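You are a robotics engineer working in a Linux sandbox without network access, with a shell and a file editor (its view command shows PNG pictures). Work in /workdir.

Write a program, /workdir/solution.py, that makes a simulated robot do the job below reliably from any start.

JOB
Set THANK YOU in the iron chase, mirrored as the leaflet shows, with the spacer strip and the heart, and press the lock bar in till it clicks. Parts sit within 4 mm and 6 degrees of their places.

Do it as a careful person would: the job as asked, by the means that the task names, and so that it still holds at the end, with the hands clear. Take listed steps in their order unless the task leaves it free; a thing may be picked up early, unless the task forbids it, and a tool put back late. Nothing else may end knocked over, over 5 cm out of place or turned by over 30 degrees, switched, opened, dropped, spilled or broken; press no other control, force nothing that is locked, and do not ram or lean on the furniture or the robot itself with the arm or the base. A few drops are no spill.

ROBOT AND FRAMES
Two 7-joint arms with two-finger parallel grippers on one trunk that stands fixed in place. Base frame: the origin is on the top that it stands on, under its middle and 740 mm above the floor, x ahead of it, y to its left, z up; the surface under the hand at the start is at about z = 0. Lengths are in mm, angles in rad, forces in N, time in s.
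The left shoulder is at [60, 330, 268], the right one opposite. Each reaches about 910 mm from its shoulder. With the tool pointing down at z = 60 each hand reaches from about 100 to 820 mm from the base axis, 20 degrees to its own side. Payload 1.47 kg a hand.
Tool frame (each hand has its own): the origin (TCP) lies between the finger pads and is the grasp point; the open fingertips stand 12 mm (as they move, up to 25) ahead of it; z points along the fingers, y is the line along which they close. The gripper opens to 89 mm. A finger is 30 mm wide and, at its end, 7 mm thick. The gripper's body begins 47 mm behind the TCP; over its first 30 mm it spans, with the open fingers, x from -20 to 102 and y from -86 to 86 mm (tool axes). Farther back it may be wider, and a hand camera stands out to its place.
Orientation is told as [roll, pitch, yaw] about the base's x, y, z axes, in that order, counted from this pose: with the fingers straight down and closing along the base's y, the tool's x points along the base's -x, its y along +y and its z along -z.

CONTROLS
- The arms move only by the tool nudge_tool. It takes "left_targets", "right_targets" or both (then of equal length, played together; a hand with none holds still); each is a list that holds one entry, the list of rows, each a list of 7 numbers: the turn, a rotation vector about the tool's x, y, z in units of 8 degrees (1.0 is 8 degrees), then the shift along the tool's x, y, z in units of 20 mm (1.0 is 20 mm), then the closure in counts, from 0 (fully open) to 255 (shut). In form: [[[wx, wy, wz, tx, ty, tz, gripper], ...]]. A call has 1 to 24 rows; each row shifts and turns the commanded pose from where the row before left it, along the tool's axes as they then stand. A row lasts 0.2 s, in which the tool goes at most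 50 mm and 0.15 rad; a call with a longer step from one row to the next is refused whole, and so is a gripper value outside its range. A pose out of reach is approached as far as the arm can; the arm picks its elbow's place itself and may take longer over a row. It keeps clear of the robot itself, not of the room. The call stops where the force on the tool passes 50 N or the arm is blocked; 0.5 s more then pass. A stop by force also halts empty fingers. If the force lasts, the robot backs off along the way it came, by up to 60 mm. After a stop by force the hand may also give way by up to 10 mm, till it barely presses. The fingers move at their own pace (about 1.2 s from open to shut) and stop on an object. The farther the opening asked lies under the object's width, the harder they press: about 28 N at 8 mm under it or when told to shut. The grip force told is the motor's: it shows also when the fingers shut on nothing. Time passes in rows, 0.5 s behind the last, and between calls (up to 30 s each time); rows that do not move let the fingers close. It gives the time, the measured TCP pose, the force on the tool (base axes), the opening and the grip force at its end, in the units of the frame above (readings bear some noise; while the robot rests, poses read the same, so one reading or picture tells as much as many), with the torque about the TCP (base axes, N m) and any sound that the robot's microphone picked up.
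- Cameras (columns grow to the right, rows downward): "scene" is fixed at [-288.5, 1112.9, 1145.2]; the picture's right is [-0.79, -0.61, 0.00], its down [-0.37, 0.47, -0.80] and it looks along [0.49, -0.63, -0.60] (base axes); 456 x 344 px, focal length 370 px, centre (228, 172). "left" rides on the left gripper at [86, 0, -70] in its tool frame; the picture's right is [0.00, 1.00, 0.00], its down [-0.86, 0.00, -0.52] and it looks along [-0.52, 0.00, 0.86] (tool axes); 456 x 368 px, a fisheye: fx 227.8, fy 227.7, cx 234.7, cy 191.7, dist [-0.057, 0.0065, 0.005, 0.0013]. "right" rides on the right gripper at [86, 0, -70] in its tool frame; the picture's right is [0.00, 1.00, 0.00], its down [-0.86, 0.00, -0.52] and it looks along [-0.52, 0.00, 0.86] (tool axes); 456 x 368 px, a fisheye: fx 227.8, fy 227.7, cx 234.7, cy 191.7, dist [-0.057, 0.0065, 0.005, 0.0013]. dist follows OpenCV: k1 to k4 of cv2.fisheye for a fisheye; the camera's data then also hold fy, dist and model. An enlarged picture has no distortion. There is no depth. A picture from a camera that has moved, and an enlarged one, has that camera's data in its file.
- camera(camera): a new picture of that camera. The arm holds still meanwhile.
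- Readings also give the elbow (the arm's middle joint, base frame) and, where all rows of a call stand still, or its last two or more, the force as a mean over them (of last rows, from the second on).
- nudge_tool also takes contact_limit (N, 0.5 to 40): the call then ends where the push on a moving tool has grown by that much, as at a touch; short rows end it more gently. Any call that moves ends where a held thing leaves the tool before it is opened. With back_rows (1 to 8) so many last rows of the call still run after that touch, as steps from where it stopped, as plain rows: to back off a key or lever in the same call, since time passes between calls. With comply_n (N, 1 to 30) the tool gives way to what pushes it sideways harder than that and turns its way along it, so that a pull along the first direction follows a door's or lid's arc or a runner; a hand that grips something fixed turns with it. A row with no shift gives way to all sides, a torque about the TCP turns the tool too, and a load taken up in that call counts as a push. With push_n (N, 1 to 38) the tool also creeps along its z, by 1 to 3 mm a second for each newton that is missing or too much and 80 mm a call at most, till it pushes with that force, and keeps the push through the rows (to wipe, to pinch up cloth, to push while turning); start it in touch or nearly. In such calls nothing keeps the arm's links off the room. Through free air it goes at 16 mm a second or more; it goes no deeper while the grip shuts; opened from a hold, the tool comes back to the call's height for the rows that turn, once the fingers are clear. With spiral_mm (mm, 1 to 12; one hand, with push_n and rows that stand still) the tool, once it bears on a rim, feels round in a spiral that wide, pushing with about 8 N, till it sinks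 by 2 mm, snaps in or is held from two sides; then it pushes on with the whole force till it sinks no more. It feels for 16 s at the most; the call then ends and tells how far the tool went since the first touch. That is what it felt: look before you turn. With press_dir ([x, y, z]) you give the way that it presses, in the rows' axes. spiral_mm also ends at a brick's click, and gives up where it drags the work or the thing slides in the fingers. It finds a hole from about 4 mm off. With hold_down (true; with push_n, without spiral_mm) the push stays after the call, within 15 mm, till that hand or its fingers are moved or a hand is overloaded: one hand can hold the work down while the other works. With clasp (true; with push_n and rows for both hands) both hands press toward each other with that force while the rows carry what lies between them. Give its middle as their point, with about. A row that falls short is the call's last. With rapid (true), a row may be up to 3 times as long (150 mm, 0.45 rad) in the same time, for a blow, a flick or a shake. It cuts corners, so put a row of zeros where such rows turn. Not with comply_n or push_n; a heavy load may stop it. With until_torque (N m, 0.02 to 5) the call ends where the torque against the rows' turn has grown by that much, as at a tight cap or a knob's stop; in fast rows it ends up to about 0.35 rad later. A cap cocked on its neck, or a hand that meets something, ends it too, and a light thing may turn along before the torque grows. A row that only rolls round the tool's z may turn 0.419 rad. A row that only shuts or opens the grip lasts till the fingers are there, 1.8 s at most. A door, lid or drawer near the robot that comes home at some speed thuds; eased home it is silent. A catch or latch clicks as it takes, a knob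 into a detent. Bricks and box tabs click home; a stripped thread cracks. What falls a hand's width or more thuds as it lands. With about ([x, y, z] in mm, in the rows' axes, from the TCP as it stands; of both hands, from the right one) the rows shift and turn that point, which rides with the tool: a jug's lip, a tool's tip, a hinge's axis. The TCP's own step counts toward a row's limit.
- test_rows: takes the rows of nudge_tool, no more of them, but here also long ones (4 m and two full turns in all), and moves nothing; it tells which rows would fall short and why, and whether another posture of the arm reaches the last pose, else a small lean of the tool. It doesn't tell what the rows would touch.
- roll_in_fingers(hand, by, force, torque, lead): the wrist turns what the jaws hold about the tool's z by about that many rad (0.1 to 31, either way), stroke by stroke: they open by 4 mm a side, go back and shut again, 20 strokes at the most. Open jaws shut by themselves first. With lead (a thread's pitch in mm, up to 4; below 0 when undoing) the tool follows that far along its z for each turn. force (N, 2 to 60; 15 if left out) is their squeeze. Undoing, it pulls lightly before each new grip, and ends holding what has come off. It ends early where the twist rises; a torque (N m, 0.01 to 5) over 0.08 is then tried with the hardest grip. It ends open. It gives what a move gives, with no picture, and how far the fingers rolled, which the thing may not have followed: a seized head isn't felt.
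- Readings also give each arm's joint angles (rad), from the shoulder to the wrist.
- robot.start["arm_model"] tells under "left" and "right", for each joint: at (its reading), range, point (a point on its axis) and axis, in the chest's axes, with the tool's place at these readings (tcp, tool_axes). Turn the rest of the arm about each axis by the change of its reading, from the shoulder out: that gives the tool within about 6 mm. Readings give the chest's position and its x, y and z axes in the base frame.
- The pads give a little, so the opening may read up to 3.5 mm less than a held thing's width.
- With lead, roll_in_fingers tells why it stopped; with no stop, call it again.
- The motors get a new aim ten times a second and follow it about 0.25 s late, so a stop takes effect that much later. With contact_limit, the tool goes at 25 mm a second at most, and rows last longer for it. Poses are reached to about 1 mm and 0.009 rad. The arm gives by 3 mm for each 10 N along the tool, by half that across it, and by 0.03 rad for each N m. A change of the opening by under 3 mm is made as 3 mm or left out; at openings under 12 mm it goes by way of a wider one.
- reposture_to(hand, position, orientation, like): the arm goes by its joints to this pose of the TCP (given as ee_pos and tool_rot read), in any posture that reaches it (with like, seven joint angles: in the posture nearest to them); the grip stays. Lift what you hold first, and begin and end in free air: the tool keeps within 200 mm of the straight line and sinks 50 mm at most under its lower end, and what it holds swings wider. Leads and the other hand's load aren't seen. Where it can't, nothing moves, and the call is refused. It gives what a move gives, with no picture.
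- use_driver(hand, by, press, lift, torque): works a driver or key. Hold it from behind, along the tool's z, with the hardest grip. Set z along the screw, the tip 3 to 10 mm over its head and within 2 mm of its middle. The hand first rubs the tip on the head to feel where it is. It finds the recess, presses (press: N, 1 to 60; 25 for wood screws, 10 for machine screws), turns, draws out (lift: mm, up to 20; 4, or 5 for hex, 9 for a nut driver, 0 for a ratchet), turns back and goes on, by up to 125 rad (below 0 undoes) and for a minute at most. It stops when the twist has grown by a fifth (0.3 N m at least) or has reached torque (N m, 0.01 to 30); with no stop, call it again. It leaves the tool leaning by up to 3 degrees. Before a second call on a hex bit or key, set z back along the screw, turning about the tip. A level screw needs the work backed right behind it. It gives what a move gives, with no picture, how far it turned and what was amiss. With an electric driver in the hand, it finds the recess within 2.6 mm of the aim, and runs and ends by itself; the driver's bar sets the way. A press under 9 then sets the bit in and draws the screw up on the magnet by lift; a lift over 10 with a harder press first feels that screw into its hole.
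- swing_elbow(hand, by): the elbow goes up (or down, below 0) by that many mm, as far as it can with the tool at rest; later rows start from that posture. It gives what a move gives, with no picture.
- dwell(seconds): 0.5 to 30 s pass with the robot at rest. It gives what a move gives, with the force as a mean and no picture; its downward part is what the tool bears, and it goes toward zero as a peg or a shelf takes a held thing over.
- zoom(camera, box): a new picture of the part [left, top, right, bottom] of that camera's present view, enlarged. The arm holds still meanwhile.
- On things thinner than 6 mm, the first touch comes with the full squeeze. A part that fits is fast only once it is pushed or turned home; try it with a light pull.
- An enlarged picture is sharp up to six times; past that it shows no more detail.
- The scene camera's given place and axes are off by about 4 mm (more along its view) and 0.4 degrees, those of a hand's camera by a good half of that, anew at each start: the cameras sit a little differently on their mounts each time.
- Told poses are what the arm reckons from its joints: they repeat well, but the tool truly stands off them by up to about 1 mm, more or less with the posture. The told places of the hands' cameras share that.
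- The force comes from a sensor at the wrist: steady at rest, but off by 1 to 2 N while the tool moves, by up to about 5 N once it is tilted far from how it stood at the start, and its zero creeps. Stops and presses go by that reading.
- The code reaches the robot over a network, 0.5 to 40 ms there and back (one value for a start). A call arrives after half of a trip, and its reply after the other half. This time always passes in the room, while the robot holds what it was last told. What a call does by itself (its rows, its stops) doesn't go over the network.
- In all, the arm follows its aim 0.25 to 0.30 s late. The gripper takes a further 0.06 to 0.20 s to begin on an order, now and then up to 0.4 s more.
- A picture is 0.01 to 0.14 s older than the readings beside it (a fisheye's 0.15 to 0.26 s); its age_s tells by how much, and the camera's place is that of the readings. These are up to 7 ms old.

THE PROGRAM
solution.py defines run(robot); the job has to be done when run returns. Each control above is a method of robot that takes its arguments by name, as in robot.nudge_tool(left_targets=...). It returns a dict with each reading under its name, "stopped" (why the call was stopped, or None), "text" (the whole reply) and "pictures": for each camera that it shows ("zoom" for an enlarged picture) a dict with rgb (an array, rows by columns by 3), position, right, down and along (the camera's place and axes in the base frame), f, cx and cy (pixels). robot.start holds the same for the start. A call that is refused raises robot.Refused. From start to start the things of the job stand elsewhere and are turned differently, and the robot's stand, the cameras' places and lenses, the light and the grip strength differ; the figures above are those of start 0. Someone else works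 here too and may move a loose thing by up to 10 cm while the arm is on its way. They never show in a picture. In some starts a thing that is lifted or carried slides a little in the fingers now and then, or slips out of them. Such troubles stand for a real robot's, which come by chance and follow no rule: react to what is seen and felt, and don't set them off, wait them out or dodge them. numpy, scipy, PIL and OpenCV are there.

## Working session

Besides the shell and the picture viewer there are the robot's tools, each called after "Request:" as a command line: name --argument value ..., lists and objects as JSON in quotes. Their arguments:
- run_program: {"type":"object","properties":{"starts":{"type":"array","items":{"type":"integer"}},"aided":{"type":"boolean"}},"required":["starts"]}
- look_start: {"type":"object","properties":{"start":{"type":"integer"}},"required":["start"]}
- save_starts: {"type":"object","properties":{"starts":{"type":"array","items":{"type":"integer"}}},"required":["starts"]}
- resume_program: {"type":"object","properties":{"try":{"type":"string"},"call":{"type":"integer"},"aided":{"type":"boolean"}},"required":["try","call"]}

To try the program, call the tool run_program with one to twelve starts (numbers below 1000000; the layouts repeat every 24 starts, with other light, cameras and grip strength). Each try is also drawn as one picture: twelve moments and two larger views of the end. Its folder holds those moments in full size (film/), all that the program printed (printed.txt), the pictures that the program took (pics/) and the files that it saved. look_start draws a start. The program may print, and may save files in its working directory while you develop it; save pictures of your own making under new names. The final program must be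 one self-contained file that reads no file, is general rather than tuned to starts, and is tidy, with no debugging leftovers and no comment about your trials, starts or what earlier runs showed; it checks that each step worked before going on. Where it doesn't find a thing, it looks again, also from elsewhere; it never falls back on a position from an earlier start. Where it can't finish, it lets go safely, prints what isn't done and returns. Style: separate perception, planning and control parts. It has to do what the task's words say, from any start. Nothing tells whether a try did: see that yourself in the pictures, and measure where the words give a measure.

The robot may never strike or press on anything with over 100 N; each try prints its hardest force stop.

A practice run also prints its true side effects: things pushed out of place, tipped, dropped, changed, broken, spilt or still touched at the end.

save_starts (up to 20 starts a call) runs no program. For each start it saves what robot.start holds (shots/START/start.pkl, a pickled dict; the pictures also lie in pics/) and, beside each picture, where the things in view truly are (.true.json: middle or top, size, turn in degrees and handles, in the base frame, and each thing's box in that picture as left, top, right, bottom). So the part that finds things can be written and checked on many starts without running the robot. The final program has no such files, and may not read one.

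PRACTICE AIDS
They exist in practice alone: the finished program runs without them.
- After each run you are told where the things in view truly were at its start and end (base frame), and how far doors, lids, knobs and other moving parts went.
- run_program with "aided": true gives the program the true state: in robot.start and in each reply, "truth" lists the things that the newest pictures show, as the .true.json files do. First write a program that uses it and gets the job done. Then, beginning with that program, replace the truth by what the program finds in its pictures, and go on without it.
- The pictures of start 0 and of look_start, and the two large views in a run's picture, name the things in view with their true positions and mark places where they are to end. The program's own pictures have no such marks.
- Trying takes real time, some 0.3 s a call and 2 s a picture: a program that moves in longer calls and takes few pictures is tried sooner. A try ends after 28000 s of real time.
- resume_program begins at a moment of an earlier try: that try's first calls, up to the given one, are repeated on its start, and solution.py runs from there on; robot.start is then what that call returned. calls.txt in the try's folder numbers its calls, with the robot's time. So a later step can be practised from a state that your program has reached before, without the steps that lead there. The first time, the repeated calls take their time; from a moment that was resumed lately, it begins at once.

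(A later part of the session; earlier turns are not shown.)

```bash
cd /workdir && cat src/a_geometry.py src/b1_fitting.py
```

```text
"""Sets THANK YOU, mirrored, in the iron chase and presses the lock bar home.

Lengths are in mm, angles in rad, poses are 4 x 4 matrices.  The file has five
parts: geometry and models, perception, planning, control, and the job itself.
"""
from collections import Counter
from contextlib import suppress
from copy import copy
from dataclasses import dataclass, field, replace
from functools import cache, partial
from itertools import product

import cv2
import numpy as np
from scipy.spatial.transform import Rotation

# =============================================================================
# Geometry and models
# =============================================================================

X, Y, Z = np.eye(3)
TOOL_DOWN = np.diag([-1.0, 1.0, -1.0])
CORNERS = np.array([(x, y, z) for x in (-1, 1) for y in (-1, 1) for z in (-1, 1)], float)


def rotation(vector):
    return cv2.Rodrigues(np.asarray(vector, float))[0]


def rotation_vector(matrix):
    return Rotation.from_matrix(matrix).as_rotvec()


def pose(position=(0, 0, 0), axes=np.eye(3)):
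    result = np.eye(4)
    result[:3, :3], result[:3, 3] = axes, position
    return result


def turn(vector):
    return pose(axes=rotation(vector))


def inverse(frame):
    return pose(-frame[:3, :3].T @ frame[:3, 3], frame[:3, :3].T)


def apply(frame, points):
    return np.asarray(points, float) @ frame[:3, :3].T + frame[:3, 3]


def unit(vectors):
    return vectors / (np.linalg.norm(vectors, axis=-1, keepdims=True) + 1e-12)


def wrap(angle):
    return (angle + np.pi) % (2 * np.pi) - np.pi


def distance(a, b):
    """The shift and the angle between two poses."""
    return (np.linalg.norm(a[:3, 3] - b[:3, 3]),
            np.linalg.norm(rotation_vector(a[:3, :3].T @ b[:3, :3])))


def tool_pose(position, yaw, pitch=0.0):
    """Fingers down; at yaw 0 the camera is on the robot's side of the hand."""
    return pose(position, rotation(yaw * Z) @ rotation(pitch * Y) @ TOOL_DOWN)


def tool_yaw(frames):
    return np.arctan2(-frames[..., 0, 1], frames[..., 1, 1])


def heading(frame):
    return np.arctan2(frame[1, 0], frame[0, 0])


def upper_axis(frame):
    """Which of a frame's own six directions points up most."""
    k = np.argmax(abs(frame[2, :3]))
    return np.eye(3)[k] * np.sign(frame[2, k])


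def raised(frame, height):
    return pose(max(height - frame[2, 3], 0) * Z) @ frame


def box(low, high):
    """A box is a pose and half its size."""
    return pose((np.array(low) + high) / 2), abs(np.array(high) - low) / 2


def placed(frame, boxes):
    return [(frame @ middle, half) for middle, half in boxes]


def grown(boxes, margin):
    return [(middle, half + margin) for middle, half in boxes]


def gaps(frames, boxes, obstacles):
    """For each frame, how far the boxes that ride on it stay from the obstacles, at least."""
    moving = np.array(frames)[:, None] @ np.array([middle for middle, _ in boxes])
    fixed = np.array([middle for middle, _ in obstacles])
    a, b = (np.array([half for _, half in group]) for group in (boxes, obstacles))
    offset = fixed[:, :3, 3] - moving[:, :, None, :3, 3]
    result = np.linalg.norm(offset, axis=3) - np.linalg.norm(a, axis=1)[:, None]
    result -= np.linalg.norm(b, axis=1)
    i, j, k = np.nonzero(result < 30)
    first, second = moving[i, j, :3, :3].transpose(0, 2, 1), fixed[k, :3, :3].transpose(0, 2, 1)
    axes = unit(np.concatenate([first, second, np.cross(
        first[:, :, None], second[:, None]).reshape(-1, 9, 3) + 1e-6], 1)).transpose(0, 2, 1)
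    result[i, j, k] = (abs(offset[i, j, k, None] @ axes) - a[j, None] @ abs(first @ axes)
                       - b[k, None] @ abs(second @ axes)).max((1, 2), initial=-np.inf)
    return result.min((1, 2))


def arc(x, y, radius, first, last, steps=8):
    angles = np.radians(np.linspace(first, last, steps + 1))
    return [(x + radius * np.cos(a), y + radius * np.sin(a)) for a in angles]


def heart_outline():
    t = np.linspace(2 * np.pi, 0, 28, endpoint=False)
    height = 13 * np.cos(t) - 5 * np.cos(2 * t) - 2 * np.cos(3 * t) - np.cos(4 * t)
    return list(zip(17.1 * np.sin(t) ** 3, 1.15 * height + 2.5))


def rectangle(x0, y0, x1, y1):
    return [(x0, y0), (x1, y0), (x1, y1), (x0, y1)]


@dataclass(eq=False)
class Shape:
    """A box about its middle (x wide, y toward the head, z up).

    The face outlines, counter-clockwise and holes clockwise, stand `relief` above it.
    A `reversible` part looks the same when it is turned end for end.
    """
    name: str
    size: tuple
    face: list = field(default_factory=list)
    relief: float = 0.0
    reversible: bool = False
    bevel: float = 0.6

    def __post_init__(self):
        self.half = np.array(self.size) / 2
        self.face = [np.array(outline, float) for outline in self.face]
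        self.boxes = [box(-self.half, self.half)]
        if self.relief:
            x, y, z = self.half - (2, 2.5, 0)
            self.boxes.append(box((-x, -y, z), (x, y, z + self.relief)))

    def corners(self, frame, margin=0.0):
        return apply(frame, CORNERS * (self.half + margin))


def block(name, width, *face, reversible=False):
    return Shape(name, (width, 42.0, 20.0), list(face), 3.3, reversible)


BLOCKS = {shape.name: shape for shape in (
    block("T", 27.0, [(-11.5, 18.5), (-11.5, 12.3), (-3.2, 12.3), (-3.2, -18.5), (3.2, -18.5),
                      (3.2, 12.3), (11.5, 12.3), (11.5, 18.5)]),
    block("H", 28.0, [(-12, 18.5), (-12, -18.5), (-5.8, -18.5), (-5.8, -3.1), (5.8, -3.1),
                      (5.8, -18.5), (12, -18.5), (12, 18.5), (5.8, 18.5), (5.8, 3.1),
                      (-5.8, 3.1), (-5.8, 18.5)], reversible=True),
    block("A", 30.0, [(-3.55, 18.5), (-13.15, -18.5), (-6.25, -18.5), (-4.2, -10.6), (4.2, -10.6),
                      (6.25, -18.5), (13.15, -18.5), (3.55, 18.5)],
          [(0, 5.4), (2.75, -5.1), (-2.75, -5.1)]),
    block("N", 29.0, [(-12.5, 18.5), (-12.5, -18.5), (-5.4, -18.5), (6.3, 5.3), (6.3, -18.5),
                      (12.5, -18.5), (12.5, 18.5), (5.4, 18.5), (-6.3, -5.3), (-6.3, 18.5)],
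          reversible=True),
    block("K", 26.0, [(-11, 18.5), (-1.6, 1.6), (-11, -18.5), (-4.3, -18.5), (2.2, -4.7),
                      (4.8, -4.7), (4.8, -18.5), (11, -18.5), (11, 18.5), (4.8, 18.5), (4.8, 3),
                      (-4.4, 18.5)]),
    block("Y", 28.5, [(-12.25, 18.5), (-3.3, -1.8), (-3.3, -18.5), (3.3, -18.5), (3.3, -1.8),
                      (12.25, 18.5), (5.5, 18.5), (0, 6.3), (-5.5, 18.5)]),
    block("O", 30.5, arc(0, 5.25, 13.25, 0, 180) + arc(0, -5.25, 13.25, 180, 360),
          arc(0, 5.25, 7.05, 180, 0) + arc(0, -5.25, 7.05, 360, 180), reversible=True),
    block("U", 27.5, [(-11.75, 18.5)] + arc(0, -6.75, 11.75, 180, 360)
          + [(11.75, 18.5), (5.55, 18.5)] + arc(0, -6.75, 5.55, 360, 180) + [(-5.55, 18.5)]),
    block("heart", 53.5, heart_outline(), arc(21.45, 0, 2.5, 0, 315, 7),
          arc(-21.45, 0, 2.5, 0, 315, 7)),
    block("L", 22.5, [(3.05, 18.5), (3.05, -12.3), (-9.25, -12.3), (-9.25, -18.5),
                      (9.25, -18.5), (9.25, 18.5)]),
    block("E", 24.5, [(-10.25, 18.5), (-10.25, 12.3), (4.05, 12.3), (4.05, 3.1), (-7, 3.1),
                      (-7, -3.1), (4.05, -3.1), (4.05, -12.3), (-10.25, -12.3), (-10.25, -18.5),
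                      (10.25, -18.5), (10.25, 18.5)]),
)}
SPACER = Shape("spacer", (140.0, 9.0, 18.0), reversible=True)
LOCK_BAR = Shape("lock bar", (138.0, 16.0, 21.0),
                 [rectangle(20, -2, 60, 2), rectangle(-60, -2, -20, 2)], reversible=True, bevel=2.0)
CHASE = Shape("chase", (168.0, 136.0, 19.0), [rectangle(-26.4, 57, 26.4, 66.8)])
STRIPS = (SPACER, LOCK_BAR)

BED = np.array([71.15, 55.15])          # half the room inside the chase
BED_Z = 4.0 - CHASE.half[2]             # its floor, from the chase's middle
RIM_HEIGHT = 15.0                       # over the floor
RIM_BEVEL = 0.3
MAT_TOP = 8.0
LEAFLET_WIDTH = 420.0
TABLE = box((-900, -1200, -50), (1200, 1200, 0))
# The leaflet's steps: lines from the head to the foot, each from right to left (mirrored).
LINES = ([BLOCKS[name] for name in "THANK"], [SPACER],
         [BLOCKS[name] for name in ("Y", "O", "U", "heart")], [LOCK_BAR])
STEPS = [shape for line in LINES for shape in line]
# What room is left in the full chase, along a line and across the lines.
PLAY = 2 * BED - (SPACER.size[0], sum(line[0].size[1] for line in LINES))

FINGER_HALF_WIDTH = 15.0
FINGER_THICKNESS = 7.0
FULLY_OPEN = 88.8
CAMERA_IN_TOOL = pose((86, 0, -70), np.array([[0, -0.857, -0.515], [1, 0, 0], [0, -0.515, 0.857]]))


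def fingertip(opening):
    """How far the fingertips stand ahead of the TCP; their links swing on an arc."""
    return np.sqrt(55.0 ** 2 - (opening / 2 - 8.5) ** 2) - 30.4


def finger_boxes(opening):
    inner, tip, x = opening / 2, fingertip(opening), FINGER_HALF_WIDTH
    boxes = []
    for sign in (1, -1):
        boxes += [box((-x, sign * inner, tip - 17), (x, sign * (inner + FINGER_THICKNESS), tip)),
                  box((-x, sign * inner, tip - 42), (x, sign * (inner + 14), tip - 17)),
                  box((-19, sign * inner, -47), (19, sign * (inner + 36), tip - 38))]
    return boxes


def hand_boxes(opening):
    """The fingers, and with a little to spare the gripper's body, the camera and the wrist."""
    width = max(opening / 2 + 44, 58)
    return finger_boxes(opening) + [box((-23, -width, -80), (23, width, -44)),
                                    box((0, -45, -110), (105, 45, -44)),
                                    box((-50, -58, -260), (50, 58, -77))]


def lying(shape, up):
    """A part's pose on the plane z = 0 with its side `up` on top."""
    return pose((shape.half @ abs(up) + shape.relief * (up[2] < 0)) * Z,
                rotation(np.cross(up, Z) * np.pi / 2 if up[2] > -1 else np.pi * X))


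def neighbours(shape):
    """The parts to the right of a part in its line, and the lines above it."""
    k = [shape in line for line in LINES].index(True)
    return LINES[k][:LINES[k].index(shape)], LINES[:k]


def slot_of(shape):
    """A part's place in the chase, with all parts pushed to the head and to the right."""
    before, above = neighbours(shape)
    x = BED[0] - sum(other.size[0] for other in before) - shape.half[0] if shape.relief else 0.0
    y = BED[1] - sum(line[0].size[1] for line in above) - shape.half[1]
    return pose((x, y, BED_Z + shape.half[2]))


def chase_boxes():
    x, y, z = CHASE.half
    return [box((-x, -y, -z), (x, y, BED_Z))] + [
        wall for sign in (1, -1) for wall in (box((sign * BED[0], -y, -z), (sign * x, y, z)),
                                              box((-x, sign * BED[1], -z), (x, sign * y, z)))]


def nearest_twin(shape, frame, reference):
    """Of the poses in which a part looks the same, the one nearest the reference."""
    axes = np.eye(3) if not shape.face else [Z] if shape.reversible else []
    return min([frame] + [frame @ turn(np.pi * axis) for axis in axes],
               key=lambda twin: distance(twin, reference)[1])


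# =============================================================================
# Perception
# =============================================================================

class View:
    """An undistorted picture and the pose of the camera that took it."""

    def __init__(self, picture, mount_error=np.eye(4)):
        left, _, right = np.linalg.svd(np.c_[picture["right"], picture["down"], picture["along"]])
        self.frame = pose(picture["position"], left @ right) @ mount_error
        self.eye = self.frame[:3, 3]
        self.focal = picture["f"]
        self.centre = np.array([picture["cx"], picture["cy"]]) - 0.5
        self.rgb = np.asarray(picture["rgb"], np.float32)
        self.tones = np.sqrt(cv2.GaussianBlur(self.rgb, (0, 0), 0.8) + 4)

    def project(self, points):
        local = (points - self.eye) @ self.frame[:3, :3]
        return local[..., :2] / np.maximum(local[..., 2:], 1.0) * self.focal + self.centre

    def shows(self, pixels, border=2):
        return ((pixels > border) & (pixels < np.array(self.rgb.shape[1::-1]) - 1 - border)).all(-1)

    def pixels_per_mm(self, point):
        return self.focal / max((point - self.eye) @ self.frame[:3, 2], 1.0)


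def sample(image, pixels):
    return cv2.remap(image, pixels.astype(np.float32), None, cv2.INTER_LINEAR,
                     borderMode=cv2.BORDER_REPLICATE)


ANY_CHANGE, BRIGHTER, WARMER = (0, 0, 0), (0.8, 0.55, 0.2), (1.3, 0, -1.1)


@dataclass
class Edges:
    """Points on a model's visible edges, each with the edge's direction and with the way in which
    the picture's colours change toward the right of that direction."""
    points: np.ndarray
    tangents: np.ndarray
    changes: np.ndarray

    def __add__(self, other):
        return Edges(np.r_[self.points, other.points], np.r_[self.tangents, other.tangents],
                     np.r_[self.changes, other.changes])

    def __getitem__(self, chosen):
        return Edges(self.points[chosen], self.tangents[chosen], self.changes[chosen])


def line_edges(lines, spacing, margin=0.0, change=ANY_CHANGE):
    points, tangents = [np.zeros((0, 3))], [np.zeros((0, 3))]
    for start, end in np.array(lines, float):
        length = np.linalg.norm(end - start)
        count = max(int((length - 2 * margin) / spacing), 1)
        along = length / 2 + (np.arange(count) - (count - 1) / 2) * spacing
        tangents.append(np.tile(unit(end - start), (count, 1)))
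        points.append(start + along[:, None] * tangents[-1])
    points = np.vstack(points)
    return Edges(points, np.vstack(tangents), np.tile(change, (len(points), 1)))


def outline_edges(outlines, height, spacing, margin=0.0, change=ANY_CHANGE):
    return line_edges([((*a, height), (*b, height)) for outline in outlines
                       for a, b in zip(outline, np.roll(outline, -1, 0))], spacing, margin, change)


@cache
def sharp_box_edges(shape):
    """A box's edges, and the normals of the two faces that meet at each point."""
    edges, normals = line_edges([], 1), []
    for along in np.eye(3):
        for first, second in ((1, 1), (1, -1), (-1, 1), (-1, -1)):
            a, b = first * np.roll(along, 1), second * np.roll(along, 2)
            line = line_edges([((a + b - along) * shape.half, (a + b + along) * shape.half)],
                              min(shape.half @ along / 6, 5.0), 1 + shape.bevel)
            edges += line
            normals += [(a, b)] * len(line.points)
    return edges, np.array(normals)


def box_edges(shape, eye):
    """The edges of a slightly rounded box, as they appear from the eye."""
    edges, normals = sharp_box_edges(shape)
    sight, corner = unit(eye - edges.points), normals.sum(1)
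    facing = (normals * sight[:, None]).sum(2)
    bulge = unit(np.where(facing.min(1)[:, None] > 0, corner, np.cross(edges.tangents, sight)))
    bulge *= np.sign((bulge * corner).sum(1))[:, None]
    if shape is LOCK_BAR:       # its steel mirrors the table well before it curves out of sight
        bulge = unit(bulge + corner)
    points = edges.points + shape.bevel * (bulge - corner)
    shown = facing.max(1) > 0.25 if shape in STRIPS else (
        (facing.max(1) > 0.06) & ((facing.min(1) < 0) | (facing.min(1) > 0.08)))
    return replace(edges, points=points)[shown]


@cache
def face_picture(shape, per_mm=8):
    """The shape's face from above, head up: 1 on the glyph, 0 beside it."""
    width, length = np.ceil(2 * shape.half[:2] * per_mm).astype(int)
    corners = [np.round(16 * per_mm * (shape.half[:2] + outline * (1, -1)) - 8).astype(np.int32)
               for outline in shape.face]
    return cv2.fillPoly(np.zeros((length, width), np.uint8), corners, 1, shift=4).astype(np.float32)


def on_glyph(shape, points):
    pixels = 8 * (shape.half[:2] + points[None, :, :2] * (1, -1))
    return sample(face_picture(shape), pixels)[0] > 0.5


@cache
def face_edges(shape):
    return outline_edges(shape.face, shape.half[2] + shape.relief, 2.0, 0.3,
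                         ANY_CHANGE if shape is CHASE else WARMER if shape.relief else BRIGHTER)


def glyph_edges(shape, eye):
    """Where a glyph borders on its block: its grey top, or the foot of a wall that shows well."""
    top = face_edges(shape)
    outward, sight = np.cross(top.tangents, Z), eye - top.points
    rise = shape.relief * sight / sight[:, 2:]
    wall = (outward * rise).sum(1)
    behind = top.points + 0.7 * outward + np.where(wall[:, None] > 0, rise, -rise)
    clear = ~on_glyph(shape, behind) & (abs(behind[:, :2]) < shape.half[:2] - 0.3).all(1)
    foot = Edges(top.points - shape.relief * Z, top.tangents, np.tile(BRIGHTER, (len(wall), 1)))
    return top[clear & (wall < 1.2)] + foot[clear & (wall >= 1.2)]


@cache
def wall_edges(inner):
    """The top and the foot of the chase's outer or inner walls."""
    half = BED + RIM_BEVEL if inner else CHASE.half[:2] - RIM_BEVEL
    outline = np.array(rectangle(*-half, *half))[::-1 if inner else 1]
    return [outline_edges([outline], height, 3.0, 3.0, BRIGHTER)
            for height in (CHASE.half[2], -CHASE.half[2] + RIM_BEVEL)]


def chase_edges(eye):
    """The chase is darker than what lies behind it, and its rim brighter than its walls."""
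    edges = face_edges(CHASE)
    for inner in (False, True):
        top, foot = wall_edges(inner)
        lean = (np.cross(top.tangents, Z) * unit(eye - top.points)).sum(1)
        edges += top[lean < -0.15 * inner] + replace(top, tangents=-top.tangents)[lean > 0.08]
        if not inner:
            edges += foot[lean > 0]
    return edges


def face_shows(shape, eye):
    return bool(shape.face) and unit(eye - shape.half[2] * Z)[2] > 0.25


def visible_edges(shape, eye):
    if shape is CHASE:
        return chase_edges(eye)
    edges = box_edges(shape, eye)
    if face_shows(shape, eye) and not shape.relief:
        edges += face_edges(shape)
    elif face_shows(shape, eye):
        sight = eye - edges.points
        for height in shape.half[2] + np.array([0.0, 0.5, 1.0]) * shape.relief:
            ahead = np.maximum(height - edges.points[:, 2:], 0) / sight[:, 2:]
            clear = ~on_glyph(shape, edges.points + ahead * sight)
            edges, sight = edges[clear], sight[clear]
        edges += glyph_edges(shape, eye)
    return edges


def hidden(points, eye, boxes):
    """Which of the points lie behind one of the boxes, each a pose and half its size."""
    result = np.zeros(len(points), bool)
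    for frame, half in boxes:
        start = apply(inverse(frame), points)
        ray = apply(inverse(frame), eye) - start + 1e-9
        low, high = (-half - start) / ray, (half - start) / ray
        enter, leave = np.minimum(low, high).max(1), np.maximum(low, high).min(1)
        result |= (enter < leave) & (leave > 0) & (enter < 1)
    return result


def find_edges(view, edges, frame, reach):
    """Searches across each edge; gives the edge's normal, the offset in pixels and the contrast."""
    points = apply(frame, edges.points)
    pixels = view.project(points)
    along = unit(view.project(points + edges.tangents @ frame[:3, :3].T) - pixels)
    across = np.c_[-along[:, 1], along[:, 0]]
    step = max(reach / 12, 0.5)
    offsets = np.arange(-np.ceil(reach / step) - 2, np.ceil(reach / step) + 2.5) * step
    line = pixels[:, None] + across[:, None] * offsets[:, None]
    profile = sum(sample(view.tones, line + k * along[:, None]) for k in (-2.5, 0, 2.5)) / 3
    slope = profile[:, 4:] - profile[:, :-4] if step < 0.6 else profile[:, 3:-1] - profile[:, 1:-3]
    contrast = np.where(edges.changes.any(1)[:, None], (slope * edges.changes[:, None]).sum(2),
                        np.linalg.norm(slope, axis=2))
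    offsets = offsets[2:-2]
    peak = (contrast[:, 1:-1] >= contrast[:, :-2]) & (contrast[:, 1:-1] >= contrast[:, 2:])
    best = (peak * contrast[:, 1:-1] * np.exp(-(offsets[1:-1] / reach) ** 2)).argmax(1)
    rows = np.arange(len(best))
    before, top, after = (contrast[rows, best + k] for k in range(3))
    offset = offsets[best + 1] + step * np.clip(
        0.5 * (before - after) / (before - 2 * top + after - 1e-9), -1, 1)
    return across, offset, top * (peak[rows, best] & view.shows(pixels))


@dataclass
class Fit:
    frame: np.ndarray
    score: float        # the share of the model's edges that the pictures confirm
    count: int = 0      # how many edge points were in view

    @property
    def evidence(self):
        return self.count * (self.score - 0.5)


def edges_in_view(views, model, frame, boxes):
    seen = []
    for view in views:
        edges = model(apply(inverse(frame), view.eye))
        points = apply(frame, edges.points)
        edges = edges[view.shows(view.project(points)) & ~hidden(points, view.eye, boxes)]
        if len(edges.points) > 3:
            seen.append((view, edges))
    return seen


def fit_edges(views, model, guess, reaches, slack=(10.0, 10.0, 10.0, 0.5, 0.5, 0.5), boxes=()):
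    """Moves a model, within about `slack` of the guess, onto the edges in the pictures.

    `model` gives the edges for an eye in the model's frame; `reaches` are the search
    widths in mm, round by round; `boxes` may hide parts of it.
    """
    frame, stiffness = guess.copy(), np.diag(1 / np.square(slack))
    for count, reach in enumerate(reaches):
        if count % 3 == 0:
            seen = edges_in_view(views, model, frame, boxes)
            if not seen:
                return Fit(guess, 0.0)
        slopes, errors, weights = [], [], []
        for view, edges in seen:
            width = max(reach * view.pixels_per_mm(frame[:3, 3]), 1.5)
            across, offset, contrast = find_edges(view, edges, frame, width)
            points = apply(frame, edges.points)
            moved = view.project(points + 0.1 * frame[:3, :3].T[:, None]) - view.project(points)
            gradient = (moved * across).sum(2).T / 0.1
            slopes.append(np.c_[gradient, np.cross(edges.points, gradient)] / width)
            errors.append(offset / width)
            weights.append(np.clip(contrast / 0.7 - 0.2, 0, 1) * (1 + edges.changes.any(1)))
        slopes, errors, weights = np.vstack(slopes), np.hstack(errors), np.hstack(weights)
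        drift = inverse(guess) @ frame
        drift = np.r_[drift[:3, 3], cv2.Rodrigues(drift[:3, :3])[0].ravel()]
        step = np.zeros(6)
        for _ in range(4):
            weighted = slopes.T * weights / (1 + ((errors - slopes @ step) / 0.35) ** 2)
            step = np.linalg.solve(weighted @ slopes + stiffness,
                                   weighted @ errors - stiffness @ drift)
        frame = frame @ pose(step[:3], rotation(step[3:]))
    confirmed = []
    for view, edges in seen:
        scale = view.pixels_per_mm(frame[:3, 3])
        _, offset, contrast = find_edges(view, edges, frame, max(1.5 * scale, 4.0))
        confirmed += list(np.clip(contrast / 0.4 - 0.3, 0, 1)
                          * np.exp(-(offset / max(0.5 * scale, 1.6)) ** 2))
    return Fit(frame, np.mean(confirmed), len(confirmed))


def fit_shape(views, shape, guess, reach=2.5, **options):
    marks = np.r_[shape.corners(guess), [guess[:3, 3]]]
    views = [view for view in views if view.shows(view.project(marks)).any()]
    reaches = [*np.geomspace(reach, 0.6, 7), 0.6, 0.6]
    return fit_edges(views, partial(visible_edges, shape), guess, reaches, **options)


def camera_mount_error(view, tool, opening):
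    """How the camera sits on its mount, from the outline of the open fingers; None if unclear."""
    y, tip = opening / 2, fingertip(opening)
    lines = np.array([((-14.3, y, tip - 24), (-14.3, y, tip - 4)),
                      ((-11.3, y, tip - 0.7), (11.3, y, tip - 0.7)),
                      ((13.5, y + 3, tip), (13.5, y + 6, tip)),
                      ((15, y + 7, tip - 4), (15, y + 7, tip - 15))])
    edges = line_edges([*lines[:, ::-1], *lines * (1, -1, 1)], 1.0, change=BRIGHTER)
    fit = fit_edges([view], lambda eye: edges, tool, [7, 6, 5, 4, 3, 2, 1.5, 1, 0.7, 0.6, 0.5],
                    slack=(8, 8, 8, 0.006, 0.006, 0.006))
    if fit.score > 0.65:
        return inverse(view.frame) @ tool @ inverse(fit.frame) @ view.frame
```

```bash
cd /workdir && head -c 29000 src/b2_search.py
```

```text
class TopView:
    """Pictures taken from one place, laid side by side as a plan of the level `height`.

    Columns run along the base's x and rows against its y, so nothing is mirrored.
    """
    MM = 2.0

    def __init__(self, views, low, high, height=26.0, boxes=()):
        self.views, self.height, self.boxes = views, height, boxes
        self.eye = views[0].eye
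        self.origin = np.array([low[0], high[1]], float)
        columns, rows = ((np.array(high) - low) / self.MM).astype(int)
        cells = np.stack(np.meshgrid(np.arange(columns), np.arange(rows)), -1)
        grid, self.table = self.place(cells), self.place(cells, 0.0).reshape(-1, 3)
        self.rgb = np.zeros((rows, columns, 3), np.float32)
        self.valid = np.zeros((rows, columns), bool)
        for view in views:
            pixels = view.project(grid)
            shown = view.shows(pixels)
            blur = 0.35 * self.MM * view.pixels_per_mm(grid[rows // 2, columns // 2])
            rgb = sample(cv2.GaussianBlur(view.rgb, (0, 0), np.clip(blur, 0.4, 4)), pixels)
            both = shown & self.valid
            if both.sum() > 100:
                rgb *= np.median((self.rgb[both] + 2) / (rgb[both] + 2), axis=0)
            self.rgb[shown & ~both] = rgb[shown & ~both]
            self.valid |= shown
        self.valid &= ~hidden(grid.reshape(-1, 3), self.eye, boxes).reshape(rows, columns)
        self.tones = np.sqrt(self.rgb + 4)

    def place(self, pixels, height=None):
        """Where a thing at the given height is, if it shows at these pixels."""
        flat = self.origin + np.asarray(pixels) * (self.MM, -self.MM)
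        points = np.concatenate([flat, np.full(flat[..., :1].shape, self.height)], -1)
        if height is None:
            return points
        return self.eye + (points - self.eye) * (height - self.eye[2]) / (self.height - self.eye[2])

    def behind(self, boxes):
        """The pixels at which one of the boxes stands in front of the table."""
        return hidden(self.table, self.eye, boxes).reshape(self.valid.shape)

    def without(self, boxes):
        """A copy in which the table behind the boxes is left out."""
        other = copy(self)
        other.valid = self.valid & ~self.behind(boxes)
        return other

    def green(self):
        red, green, _ = cv2.split(self.rgb)
        return self.valid & (green > 1.25 * red + 4)


def kernel(width, height):
    return np.ones((int(height / TopView.MM) | 1, int(width / TopView.MM) | 1), np.uint8)


def morph(mask, operation, width, height):
    return cv2.morphologyEx(mask.astype(np.uint8), operation, kernel(width, height),
                            borderType=cv2.BORDER_CONSTANT, borderValue=0) > 0


def find_mat(tops):
    """The mat as a pose and half its size, or None."""
    points = np.vstack([top.place(np.argwhere(morph(top.green(), cv2.MORPH_OPEN, 30, 30))[:, ::-1],
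                                  MAT_TOP)[:, :2] for top in tops])
    if len(points) < 1000:
        return None
    cells = np.round((points - points.min(0)) / 10).astype(int)
    coarse = np.zeros(cells.max(0) + 1, np.uint8)
    coarse[tuple(cells.T)] = 1
    _, labels, stats, _ = cv2.connectedComponentsWithStats(coarse)
    areas = stats[labels[tuple(cells.T)], cv2.CC_STAT_AREA]
    middle, size, angle = cv2.minAreaRect(points[areas > 0.2 * areas.max()].astype(np.float32))
    return (pose((*middle, MAT_TOP / 2), rotation(np.radians(angle) * Z)),
            np.array([*size, MAT_TOP]) / 2)


def find_leaflet(tops, mat):
    """The leaflet's foot, a long strip of bare paper behind the mat: its x and its two ends."""
    strips = [np.zeros((0, 3))]
    for top in tops:
        red, _, blue = cv2.split(top.rgb + 1)
        bare = top.valid & ~top.green()
        on_mat = morph(morph(top.green(), cv2.MORPH_OPEN, 20, 20), cv2.MORPH_CLOSE, 200, 200)
        wood = bare & ~on_mat & morph(on_mat, cv2.MORPH_DILATE, 80, 80)
        if wood.sum() > 500:
            paper = bare & (blue / red > 1.26 * np.percentile((blue / red)[wood], 40)) & (red > 40)
            strip = morph(morph(paper, cv2.MORPH_CLOSE, 0, 6), cv2.MORPH_OPEN, 6, 170)
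            strips.append(top.place(np.argwhere(strip)[:, ::-1], 0.0))
    points = np.vstack(strips)
    points = points[points[:, 0] > mat[0][0, 3] + mat[1][:2].min()]
    if len(points) > 100:
        x, y, _ = points[points[:, 0] < points[:, 0].min() + 20].T
        return x.min(), min(y.min(), y.max() - LEAFLET_WIDTH), max(y.max(), y.min() + LEAFLET_WIDTH)


def scan(top, image, rate, count):
    """The best places for a pattern at any turn: (value, pixel, heading), best first.

    `rate` gives the value at each pixel of an image in which the pattern runs along the rows.
    """
    side = int(np.hypot(*image.shape))
    middle = np.array(image.shape[::-1]) / 2
    usable = morph(top.valid, cv2.MORPH_ERODE, 6, 6).astype(np.float32)
    found = []
    for degrees in range(0, 180, 3):
        warp = cv2.getRotationMatrix2D(middle, -degrees, 1)
        warp[:, 2] += side / 2 - middle
        values = rate(*(cv2.warpAffine(layer, warp, (side, side)) for layer in (image, usable)))
        for _ in range(3):
            _, value, _, at = cv2.minMaxLoc(values)
            cv2.circle(values, at, 15, -1e3, -1)
            found.append((value, cv2.invertAffineTransform(warp) @ (*at, 1), np.radians(degrees)))
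    best = []
    for value, at, angle in sorted(found, key=lambda entry: -entry[0]):
        if len(best) < count and all(np.linalg.norm(at - other) > 16
                                     or abs(np.sin(angle - turned)) > 0.3
                                     for _, other, turned in best):
            best.append((value, at, angle))
    return best


def shifted(image, right, down):
    """The image as seen from that many mm farther right and down."""
    return np.roll(image, (-round(down / TopView.MM), -round(right / TopView.MM)), (0, 1))


def mean(image, width, height):
    return cv2.blur(image, kernel(width, height).shape[::-1])


def scan_bright_rectangles(top, image, length, widths, count):
    def rate(turned, usable):
        sides = []
        for right, down, span, gaps in ((0, 1, (0.9 * length, 0), widths),
                                        (1, 0, (0, 0.8 * min(widths)), [length])):
            slope = cv2.Sobel(turned, -1, right, down, scale=0.25) * usable
            slope = mean(slope / (abs(slope) + 1.5), *span)
            rise, fall = (cv2.dilate(sign * slope, kernel(8 * right, 4 * down)) for sign in (1, -1))
            sides.append(np.max([np.minimum(shifted(rise, -right * gap / 2, -down * gap / 2),
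                                            shifted(fall, right * gap / 2, down * gap / 2))
                                 for gap in gaps], 0))
        return sides[0] + 0.5 * sides[1]
    return scan(top, image, rate, count)


def colours(views, frame, points):
    """The colours at some of a part's points, from the picture that shows most of them."""
    pixels = [view.project(apply(frame, points)) for view in views]
    best = np.argmax([view.shows(at).sum() for view, at in zip(views, pixels)])
    shown = views[best].shows(pixels[best])
    return 1 + sample(views[best].rgb, pixels[best][None])[0][shown if shown.sum() > 2 else ...]


def best_fit(views, shape, guesses, reach, **options):
    return max((fit_shape(views, shape, guess, reach, **options) for guess in guesses),
               key=lambda fit: fit.score)


def spread(frame, reach, heights=(0,)):
    """Poses around a frame, shifted in its own plane and to the given heights."""
    steps = (0, -reach, reach)
    return [frame @ pose(shift) for shift in product(steps, steps, heights)]


def label_strength(views, frame):
    """How much the place of the chase's label looks like brass, from 0 to 1."""
    points = [(x, y, CHASE.half[2]) for x in (-23, -19, -15, 15, 19, 23) for y in (60, 62, 64)]
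    red, _, blue = np.median(colours(views, frame, points), axis=0)
    return np.clip((red - blue) / (red + 30), 0, 1)


def find_chase(top):
    """Looks for the dark rim, and takes the end with the brass label for the head."""
    def rate(turned, usable):
        x, y = (CHASE.half[:2] + BED) / 2
        long, short = mean(turned * usable, 2 * x, 10), mean(turned * usable, 10, 2 * y)
        walls = [shifted(long, 0, y), shifted(long, 0, -y), shifted(short, x, 0),
                 shifted(short, -x, 0)]
        return sum(walls) + 2 * np.min(walls, 0)
    valley = cv2.morphologyEx(top.tones[..., 1], cv2.MORPH_BLACKHAT, kernel(36, 36))
    (_, at, angle), = scan(top, np.tanh(valley / 2.5), rate, 1)
    guess = pose(top.place(at, MAT_TOP + CHASE.size[2]) - CHASE.half[2] * Z, rotation(angle * Z))
    away = unit((guess[:3, 3] - top.eye) * (1, 1, 0))
    fit = best_fit(top.views, CHASE, [pose(k * away) @ guess for k in (0, 4, 8)], 6.0,
                   boxes=top.boxes, slack=(10, 10, 4, 0.08, 0.08, 0.3))
    guess = max((fit.frame, fit.frame @ turn(np.pi * Z)),
                key=lambda frame: label_strength(top.views, frame))
    return fit_shape(top.views, CHASE, guess, boxes=top.boxes, slack=(4, 4, 4, 0.05, 0.05, 0.1))


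def fit_whole_chase(views, guess, boxes):
    """The best fit for the chase near the guess, at any height and tilt."""
    level = pose((*guess[:2, 3], MAT_TOP + CHASE.half[2]), rotation(heading(guess) * Z))
    options = dict(boxes=boxes, slack=(5, 5, 4, 0.05, 0.05, 0.1))
    fit = best_fit(views, CHASE, spread(guess, 2.5), 3.0, **options)
    if fit.score < 0.75:
        guesses = [fit.frame, *spread(guess, 5, (-3, 3)), *spread(level, 5, (0, -MAT_TOP))]
        fit = best_fit(views, CHASE, guesses, 3.5, **options)
    return best_fit(views, CHASE, spread(fit.frame, 1.2), 1.5, **options)


def refit_chase(views, guess, boxes):
    """The best fit for the chase a few mm from the guess, at about the same height and tilt."""
    def best(reach, rise, tilt):
        fits = [fit_shape(views, CHASE, start, boxes=boxes,
                          slack=(give, give, rise, tilt, tilt, give / 45))
                for start in spread(guess, reach) for give in (0.3, 2.0)]
        return max(fits, key=lambda fit: fit.score - 0.05 * distance(fit.frame, guess)[0])

    fit = best(2.0, 0.15, 3e-4)
    if fit.score < 0.6 and (wider := best(4.0, 0.6, 0.004)).score > 0.65:
        fit = wider
    return fit if distance(fit.frame, guess)[0] < 6 else Fit(guess, 0.0)


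def top_colour(shape, views, frame, across=0.55):
    """The colour of a part's upper side, or, with `across` over 1, of what lies beside it."""
    up = upper_axis(frame)
    along = np.eye(3)[np.argmax(shape.half * (up == 0))]
    line = np.outer(np.linspace(-0.88, 0.88, 32), along) + up
    return np.percentile(colours(views, frame, (line + across * np.cross(up, along)) * shape.half),
                         60, axis=0)


def blueness(shape, views, frame):
    """Blue over red on a part's upper side: about 0.4 on a block, 0.7 on the spacer, 1 on steel."""
    red, _, blue = top_colour(shape, views, frame) + top_colour(shape, views, frame, -0.55)
    return blue / red


def ends_show(shape, views, frame):
    """Whether a strip's colour stops at both its ends, unlike that of a stretch of bare table."""
    steps = np.outer(np.arange(5, 20, 2), X)
    for end in (1, -1):
        edge = (upper_axis(frame) + end * X) * shape.half
        inner, outer = (np.median(colours(views, frame, edge + k * steps), 0) for k in (1, -1))
        if abs(np.log(inner / outer)).max() < 0.25:
            return False
    return True


def looks_like(shape, views, frame):
    """Whether the part's upper side has the colours that it should have."""
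    if shape is CHASE:
        return label_strength(views, frame) > 0.25
    up = upper_axis(frame)
    if shape.relief and up[2] < 1:
        return blueness(shape, views, frame) < 0.6
    if shape.relief:
        points = PATCH[np.all(abs(PATCH) < shape.half - 2, -1)] + shape.half[2] * Z
        glyph = on_glyph(shape, points)
        dark = np.median(colours(views, frame, points[glyph] + shape.relief * Z), axis=0)
        light = np.percentile(colours(views, frame, points[~glyph]), 75, axis=0)
        greyer = (dark[2] + 8) / (dark[0] + 8) - light[2] / light[0]
        return light[0] > 1.5 * light[2] and greyer > (-0.05 if light[0] > 1.25 * dark[0] else 0.2)
    red, green, blue = np.maximum(*(top_colour(shape, views, frame, k) for k in (-0.55, 0.55)))
    outside = 1 + 3.5 / (shape.half @ abs(np.cross(up, X)))
    for sign in (1, -1):
        beside = top_colour(shape, views, frame, sign * outside)
        on_steel = shape is SPACER and beside.max() < 1.25 * beside.min()
        if blue < 1.15 * beside[2] and not on_steel:
            return False
    return green < 1.25 * red and (blue > 0.7 * red if shape is LOCK_BAR else blue < 0.98 * red)


def settled(shape, frame, up, plane, eye):
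    """The pose on a plane, side `up` on top, that looks from the eye about like the frame."""
    top = frame[:3, 3] + shape.half @ abs(upper_axis(frame)) * Z
    eye, top = apply(inverse(plane), [eye, top])
    x, y, _ = eye + (top - eye) * (2 * shape.half @ abs(up) - eye[2]) / (top[2] - eye[2])
    return plane @ pose((x, y, 0), rotation(heading(inverse(plane) @ frame) * Z)) @ lying(shape, up)


def fit_block(views, shape, guess, supports, boxes):
    """The best fit for a block near the guess: level on its support, unless tilted fits better."""
    rests = [settled(shape, guess, Z, plane, views[0].eye) for plane in supports(shape, guess)]
    flat = dict(boxes=boxes, slack=(6, 6, 1, 0.01, 0.01, 0.3))
    level = best_fit(views, shape, rests, 3.0, **flat)
    if level.score < 0.8:
        nearby = [frame for rest in rests for frame in spread(rest, 3.5)]
        level = best_fit(views, shape, nearby, 2.5, **flat)
    free = best_fit(views, shape, [guess, level.frame], 3.0, boxes=boxes,
                    slack=(6, 6, 6, 0.3, 0.3, 0.3))
    return free if free.score > level.score + 0.04 else level


def fit_strip(views, shape, guess, supports, props, boxes):
    """The best fit for the spacer or the lock bar, lying on any of its long sides near the guess.

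    `supports` gives the planes on which a part may rest at a pose; if it fits on none of them,
    it may lie or lean on one of the boxes `props`.
    """
    def rests(frame, shifts, stances):
        sides = (Z, Y, -Z, -Y)[:4 if shape.face else 2]
        for plane, up, shift, (pitch, lift) in product(supports(shape, frame), sides, shifts,
                                                       stances):
            across = np.cross(up, X)
            yield (settled(shape, frame, up, plane @ pose(lift * Z), views[0].eye)
                   @ pose(shift * across, rotation(pitch * across)))

    def merit(fit):
        intrudes = gaps([fit.frame], shape.boxes, [TABLE, *boxes])[0] < -4
        return fit.evidence + 20 * looks_like(shape, views, fit.frame) - 40 * intrudes

    def best(frames, reach):
        ups = [(frame, abs(upper_axis(frame))) for frame in frames]
        fits = [fit_shape(views, shape, frame, reach, boxes=boxes,
                          slack=np.r_[10 - 9.7 * up, 0.005 + 0.1 * up + 0.005 * (1 - X)])
                for frame, up in ups]
        return max(fits, key=merit)

    def search(stances, fine_shifts, fine_stances):
        fit = best(rests(guess, (0, -7, 7), stances), 4.0)
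        fit = best([fit.frame @ pose(x * X) for x in range(-48, 49, 6)], 4.0)
        return best(rests(fit.frame, fine_shifts, fine_stances), 2.5)

    def near_prop(frame, gap):
        return bool(props) and gaps([frame], shape.boxes, props)[0] < gap

    level = search([(0, 0)], (0, -2.5, 2.5), [(0, 0)])
    trust = level.score - 0.3 * near_prop(level.frame, -4)
    if trust > 0.7 or not near_prop(guess, 15):
        return level
    slopes = [(pitch, shape.half[0] * abs(pitch)) for pitch in np.arange(-0.35, 0.4, 0.1)]
    propped = search([(0.2, 14), (-0.2, 14), (0, 21)], [0], slopes + [(0, 15), (0, 19), (0, 23)])
    propped = best_fit(views, shape, [propped.frame, guess], 2.5, boxes=boxes,
                       slack=(6, 6, 6, 0.1, 0.1, 0.1))
    return propped if propped.score > trust + 0.15 and near_prop(propped.frame, 3) else level


def find_strips(top, supports, props):
    """Fits for whatever might be the spacer or the lock bar: a list of (shape, fit).

    The bluer of two like strips is rather the lock bar.
    """
    found = []
    for value, at, angle in scan_bright_rectangles(top, top.tones[..., 2], 139, (8, 12, 16, 20), 4):
        for shape, sign, usual in ((SPACER, 1, 0.75), (LOCK_BAR, -1, 0.95)):
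            flat = pose(top.place(at) - shape.half[1] * Z,
                        rotation(angle * Z) @ rotation(np.pi / 2 * X))
            if value > 0.6 or (value > 0.3 and looks_like(shape, top.views, flat)):
                fit = fit_strip(top.views, shape, flat, supports, props, top.boxes)
                if fit.count > 40 and all(test(shape, top.views, fit.frame)
                                          for test in (looks_like, ends_show)):
                    miss = sign * (blueness(shape, top.views, fit.frame) - usual)
                    fit.score -= 0.5 * np.clip(miss, 0, 0.25)
                    found.append((shape, fit))
    return found


PATCH = 2.0 * np.stack(np.meshgrid(np.arange(-24, 25), np.arange(24, -25, -1), [0]), -1)[:, :, 0]
SQUARE = np.stack(np.meshgrid(np.arange(-56.0, 57), np.arange(-56.0, 57), [0]), -1)[:, :, 0]
DIRECTIONS = 12


def best_view(views, spot):
    return max(views, key=lambda view: view.shows(view.project(spot + PATCH[::3, ::3])).sum())


@cache
def face_patterns(only):
    """One or every block's face at every turn, on a 2 mm grid: its key, pattern and area."""
    keys, patterns, areas = [], [], []
    for shape in [only] if only else BLOCKS.values():
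        blurred = cv2.GaussianBlur(face_picture(shape), (0, 0), 8)
        for angle in np.radians(np.arange(0, 180 if shape.reversible else 360, 12)):
            local = PATCH[10:-10, 10:-10] @ rotation(angle * Z)
            area = (abs(local[..., :2]) < shape.half[:2]).all(-1).ravel()
            pattern = -sample(blurred, 8 * (shape.half[:2] + local[..., :2] * (1, -1))).ravel()
            keys.append((shape, angle))
            patterns.append(unit((pattern - pattern[area].mean()) * area))
            areas.append(area)
    return keys, np.array(patterns, np.float32), np.array(areas, np.float32)


def identify_block(views, spot, supports, boxes, only=None):
    """Which block's face, level or tilted, shows near the spot: (shape, fit) or None."""
    view = best_view(views, spot)
    feature = cv2.GaussianBlur(view.tones @ np.float32([1, 0, -0.4]), (0, 0),
                               np.clip(0.7 * view.pixels_per_mm(spot), 0.3, 6))
    keys, patterns, areas = face_patterns(only)
    matches = []
    for tilt in [0 * X] + [0.38 * rotation(k * np.pi / 4 * Z) @ X for k in range(8)]:
        plane = pose(spot, rotation(tilt))
        patch = sample(feature, view.project(apply(plane, PATCH)))
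        windows = np.lib.stride_tricks.sliding_window_view(patch - patch.mean(), (29, 29))
        windows = windows.reshape(-1, 29 * 29).T
        variance = areas @ windows ** 2 - (areas @ windows) ** 2 / areas.sum(1, keepdims=True)
        likeness = patterns @ windows / np.sqrt(variance + 0.1 * areas.sum(1, keepdims=True))
        for k in np.argsort(-likeness.max(1))[:3]:
            (shape, angle), (row, column) = keys[k], divmod(likeness[k].argmax(), 21)
            middle = PATCH[row + 14, column + 14] - (shape.half[2] + shape.relief / 2) * Z
            matches.append((likeness[k].max(), shape, plane @ pose(middle, rotation(angle * Z))))
    matches.sort(key=lambda match: -match[0])
    matches = [match for k, match in enumerate(matches) if match[0] > 0.5
               and [other[1] for other in matches[:k]].count(match[1]) < (4 if only else 2)]
    fits = [(likeness, shape, fit_block(views, shape, guess, supports, boxes))
            for likeness, shape, guess in matches[:5]]
    fits = [entry for entry in fits if looks_like(entry[1], views, entry[2].frame)]
    if fits:
        return max(fits, key=lambda entry: entry[0] + 2 * entry[2].score)[1:]


def block_spots(top, skip):
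    """Places with dark strokes and edges that run all ways, outside the pixels to skip."""
    red, usable = top.tones[..., 0], morph(top.valid & ~skip, cv2.MORPH_ERODE, 4, 4)
    slope = (cv2.Sobel(red, -1, 1, 0) + 1j * cv2.Sobel(red, -1, 0, 1)) / 4
    strength = np.clip(abs(slope) - 0.5, 0, 1.5) * usable
    direction = strength * np.exp(2j * np.angle(slope))
    stroke = cv2.morphologyEx(red, cv2.MORPH_BLACKHAT, kernel(40, 40))
    stroke = np.clip(stroke - 1, 0, 1) * (usable & ~morph(top.green(), cv2.MORPH_DILATE, 4, 4))
    strength, along, across, stroke = (cv2.GaussianBlur(layer, (0, 0), 11 / top.MM) for layer in
                                       (strength, direction.real, direction.imag, stroke))
    busy = np.sqrt(np.maximum(strength - np.hypot(along, across), 0) * np.minimum(stroke, 0.3))
    spots = []
    while len(spots) < 16 and busy.max() > 0.24:
        at = cv2.minMaxLoc(busy)[3]
        spots.append(top.place(at, 28.0))
        cv2.circle(busy, at, int(30 / top.MM), 0, -1)
    return spots


@cache
def aspects(shape):
    """A block at all turns, seen from 200 mm above: a list of (turn, cells, weights).

    The cells are those of SQUARE that its edges cross, counted from the middle, in a stack with
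    one layer for each direction of an edge.
    """
    found = []
    for k, z in enumerate(np.linspace(0.996, -0.996, 280)):
        eye = rotation(2.4 * k * Z) @ (np.sqrt(1 - z * z), 0, z)
        edges = visible_edges(shape, 200 * eye)[::2]
        for angle in np.radians(np.arange(0, 360, 12)) if z > 0.2 or eye[1] > -0.05 else []:
            axes = rotation(angle * Z) @ rotation(unit(np.cross(eye, Z)) * np.arccos(z))
            points, (dx, dy, _) = edges.points @ axes.T, axes @ edges.tangents.T
            x, y = np.round(points[:, :2] / (1 - points[:, 2:] / 200)).T
            layer = np.round(np.arctan2(dy, dx) / np.pi * DIRECTIONS) % DIRECTIONS
            cells = (layer * len(SQUARE) + y) * len(SQUARE) + x
            found.append((axes, cells.astype(int), np.hypot(dx, dy) / np.hypot(dx, dy).sum()))
    return found


def edge_layers(view, plane):
    """For each direction, how much each cell of SQUARE looks like such an edge of a block."""
    tones = cv2.GaussianBlur(view.tones, (0, 0), 0.5 * view.pixels_per_mm(plane[:3, 3]))
    patch = sample(tones, view.project(apply(plane, SQUARE)))
    slope = cv2.Sobel(patch, -1, 1, 0) + 1j * cv2.Sobel(patch, -1, 0, 1)
    warmth, near = np.log(patch[..., 0] / patch[..., 2]), np.ones((3, 3))
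    warm = cv2.dilate(np.clip(warmth / max(np.percentile(warmth, 96), 0.1), 0, 1), near)
    for k in range(DIRECTIONS):
        turned = slope * np.exp(-1j * np.pi * k / DIRECTIONS)
        across, along = np.linalg.norm([turned.imag, turned.real], axis=3)
        step = np.maximum(across - 2 * along, 0)
        yield cv2.blur(cv2.dilate(warm * step / (step + 1.2), near), near.shape)


def fit_tumbled(views, shape, guess, boxes):
    """The best fit for a block near the guess at any tilt; of like turns, the one nearest to it."""
    def merit(fit):
        return (fit.evidence + 20 * looks_like(shape, views, fit.frame)
                + 1.5 * np.sum(fit.frame[:3, :3] * guess[:3, :3]))

    view = best_view(views, guess[:3, 3])
    toward = unit(view.eye - guess[:3, 3])
    plane = pose(guess[:3, 3], rotation(unit(np.cross(Z, toward)) * np.arccos(toward[2])))
    layers, shifts = np.ravel(list(edge_layers(view, plane))), SQUARE[40:-40:2, 40:-40:2]
    middles = (shifts - SQUARE[0, 0]).astype(int).reshape(-1, 3) @ (1, len(SQUARE), 0)
    matches = []
    for axes, cells, weights in aspects(shape):
        values = (layers[middles[:, None] + cells] @ weights - 0.15) * len(cells) ** 0.3
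        matches.append((values.max(), pose(shifts.reshape(-1, 3)[values.argmax()], axes)))
    options = dict(boxes=boxes, slack=(8, 8, 8, 0.3, 0.3, 0.3))
    rough = [fit_shape([view], shape, plane @ frame, 3.5, **options)
             for _, frame in sorted(matches, key=lambda match: -match[0])[:80]]
    return max((fit_shape(views, shape, fit.frame @ turn(np.pi * axis), 1.5, **options)
                for fit in sorted(rough, key=merit)[-3:] for axis in (0 * X, X, Y, Z)), key=merit)


def warm_spots(top, skip):
    """Places with the colour of a block's bare wood, outside the pixels to skip."""
    red, _, blue = cv2.split(cv2.GaussianBlur(top.rgb, (0, 0), 1.0) + 6)
    warmth = cv2.morphologyEx(np.maximum(np.log(red / blue), 0), cv2.MORPH_TOPHAT, kernel(80, 80))
    warmth = mean(warmth * (top.valid & ~skip & (red > 1.6 * blue)), 20, 20)
    spots = []
    while len(spots) < 4 and warmth.max() > 0.2:
        at = cv2.minMaxLoc(warmth)[3]
        spots.append(top.place(at, 22.0))
        cv2.circle(warmth, at, int(35 / top.MM), 0, -1)
    return spots


class Camera:
    """The camera on one hand.  It takes pictures where the hand stands and never moves it."""

    def __init__(self, robot, hand):
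        self.robot, self.hand = robot, hand
        self.lens = robot.start["pictures"][hand.side]
        self.mount_error = None

    def zoom(self, points):
        """An enlarged picture that shows the points, as far as they are in sight."""
        lens, error = self.lens, np.eye(4) if self.mount_error is None else self.mount_error
        local = apply(inverse(self.hand.pose @ CAMERA_IN_TOOL @ error), points)
        angle = np.arctan2(np.hypot(local[:, 0], local[:, 1]), local[:, 2]).clip(0, 1.4)
        radius = angle * np.polyval([*lens["dist"][::-1], 1], angle ** 2)
        pixels = lens["f"] * radius[:, None] * unit(local[:, :2]) + (lens["cx"], lens["cy"])
        size = np.array(lens["rgb"].shape[1::-1])
        low = np.clip(pixels.min(0), 0, size - 30)
        high = np.clip(pixels.max(0), low + 30, size)
        reply = self.robot.zoom(camera=self.hand.side, box=[*low.tolist(), *high.tolist()])
        return View(reply["pictures"]["zoom"], error)

    def own_boxes(self):
        """The parts of the hand that may hide things."""
        return placed(self.hand.pose, grown(finger_boxes(self.hand.opening), 1.2)
                      + [box((-22, -90, -90), (22, 90, -46))])

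    def calibrate(self):
        """Finds how the camera sits on its mount, unless that is known; the fingers are open."""
        if self.mount_error is None:
            view = self.zoom(apply(self.hand.pose, CORNERS * (20, 60, 15) + 4 * Z))
            self.mount_error = camera_mount_error(view, self.hand.pose, self.hand.opening)

    def top_view(self, low, high, tiles=2):
        xs, ys = (np.linspace(low[k], high[k], tiles + 1) for k in (0, 1))
        views = [self.zoom([(x, y, 20) for x in np.linspace(x0 - 10, x1 + 10, 3)
                            for y in np.linspace(y0 - 10, y1 + 10, 3)])
                 for x0, x1 in zip(xs, xs[1:]) for y0, y1 in zip(ys, ys[1:])]
        return TopView(views, low, high, boxes=self.own_boxes())

    def close_views(self, shape, frame, margin):
        """One picture of a block, or one of each half of a long part."""
        corners = CORNERS * (shape.half + margin)
        if shape.relief:
            return [self.zoom(apply(frame, corners))]
        return [self.zoom(apply(frame, corners * (0.55, 1, 1) + 0.45 * end * corners[-1] * X))
                for end in (1, -1)]

    def find_parts(self, top, robot, supports, props, thorough):
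        """Sightings (shape, fit) in a top view, outside the `robot`'s boxes."""
        skip = top.behind(robot)
        found, chase = find_strips(top, supports, props), find_chase(top)
        if chase.score > 0.55 and looks_like(CHASE, top.views, chase.frame):
            found.append((CHASE, chase))
            skip |= top.behind(grown(placed(chase.frame, chase_boxes()[1:]), 2))
        for spot in block_spots(top, skip):
            match = identify_block(top.views, spot, supports, top.boxes)
            if thorough and (not match or match[1].score < 0.8):
                view = self.zoom(spot + 45 * CORNERS * (1, 1, 0.3))
                match = identify_block([view], spot, supports, top.boxes)
            found += [match] if match else []
        return [(shape, fit) for shape, fit in found if fit.score > 0.55]

    def find_tumbled(self, top, shape, known):
        """Sightings of a block that lies anyhow in a top view, beside the `known` boxes."""
        found = []
        for spot in warm_spots(top, top.behind(grown(known, 2))):
            views = [self.zoom(spot + 50 * CORNERS * (1, 1, 0.3))]
            fit = fit_tumbled(views, shape, pose(spot, TOOL_DOWN), known + top.boxes)
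            if fit.score > 0.73 and fit.count > 25 and looks_like(shape, views, fit.frame):
                found.append((shape, fit))
        return found

    def measure(self, shape, guess, s
```

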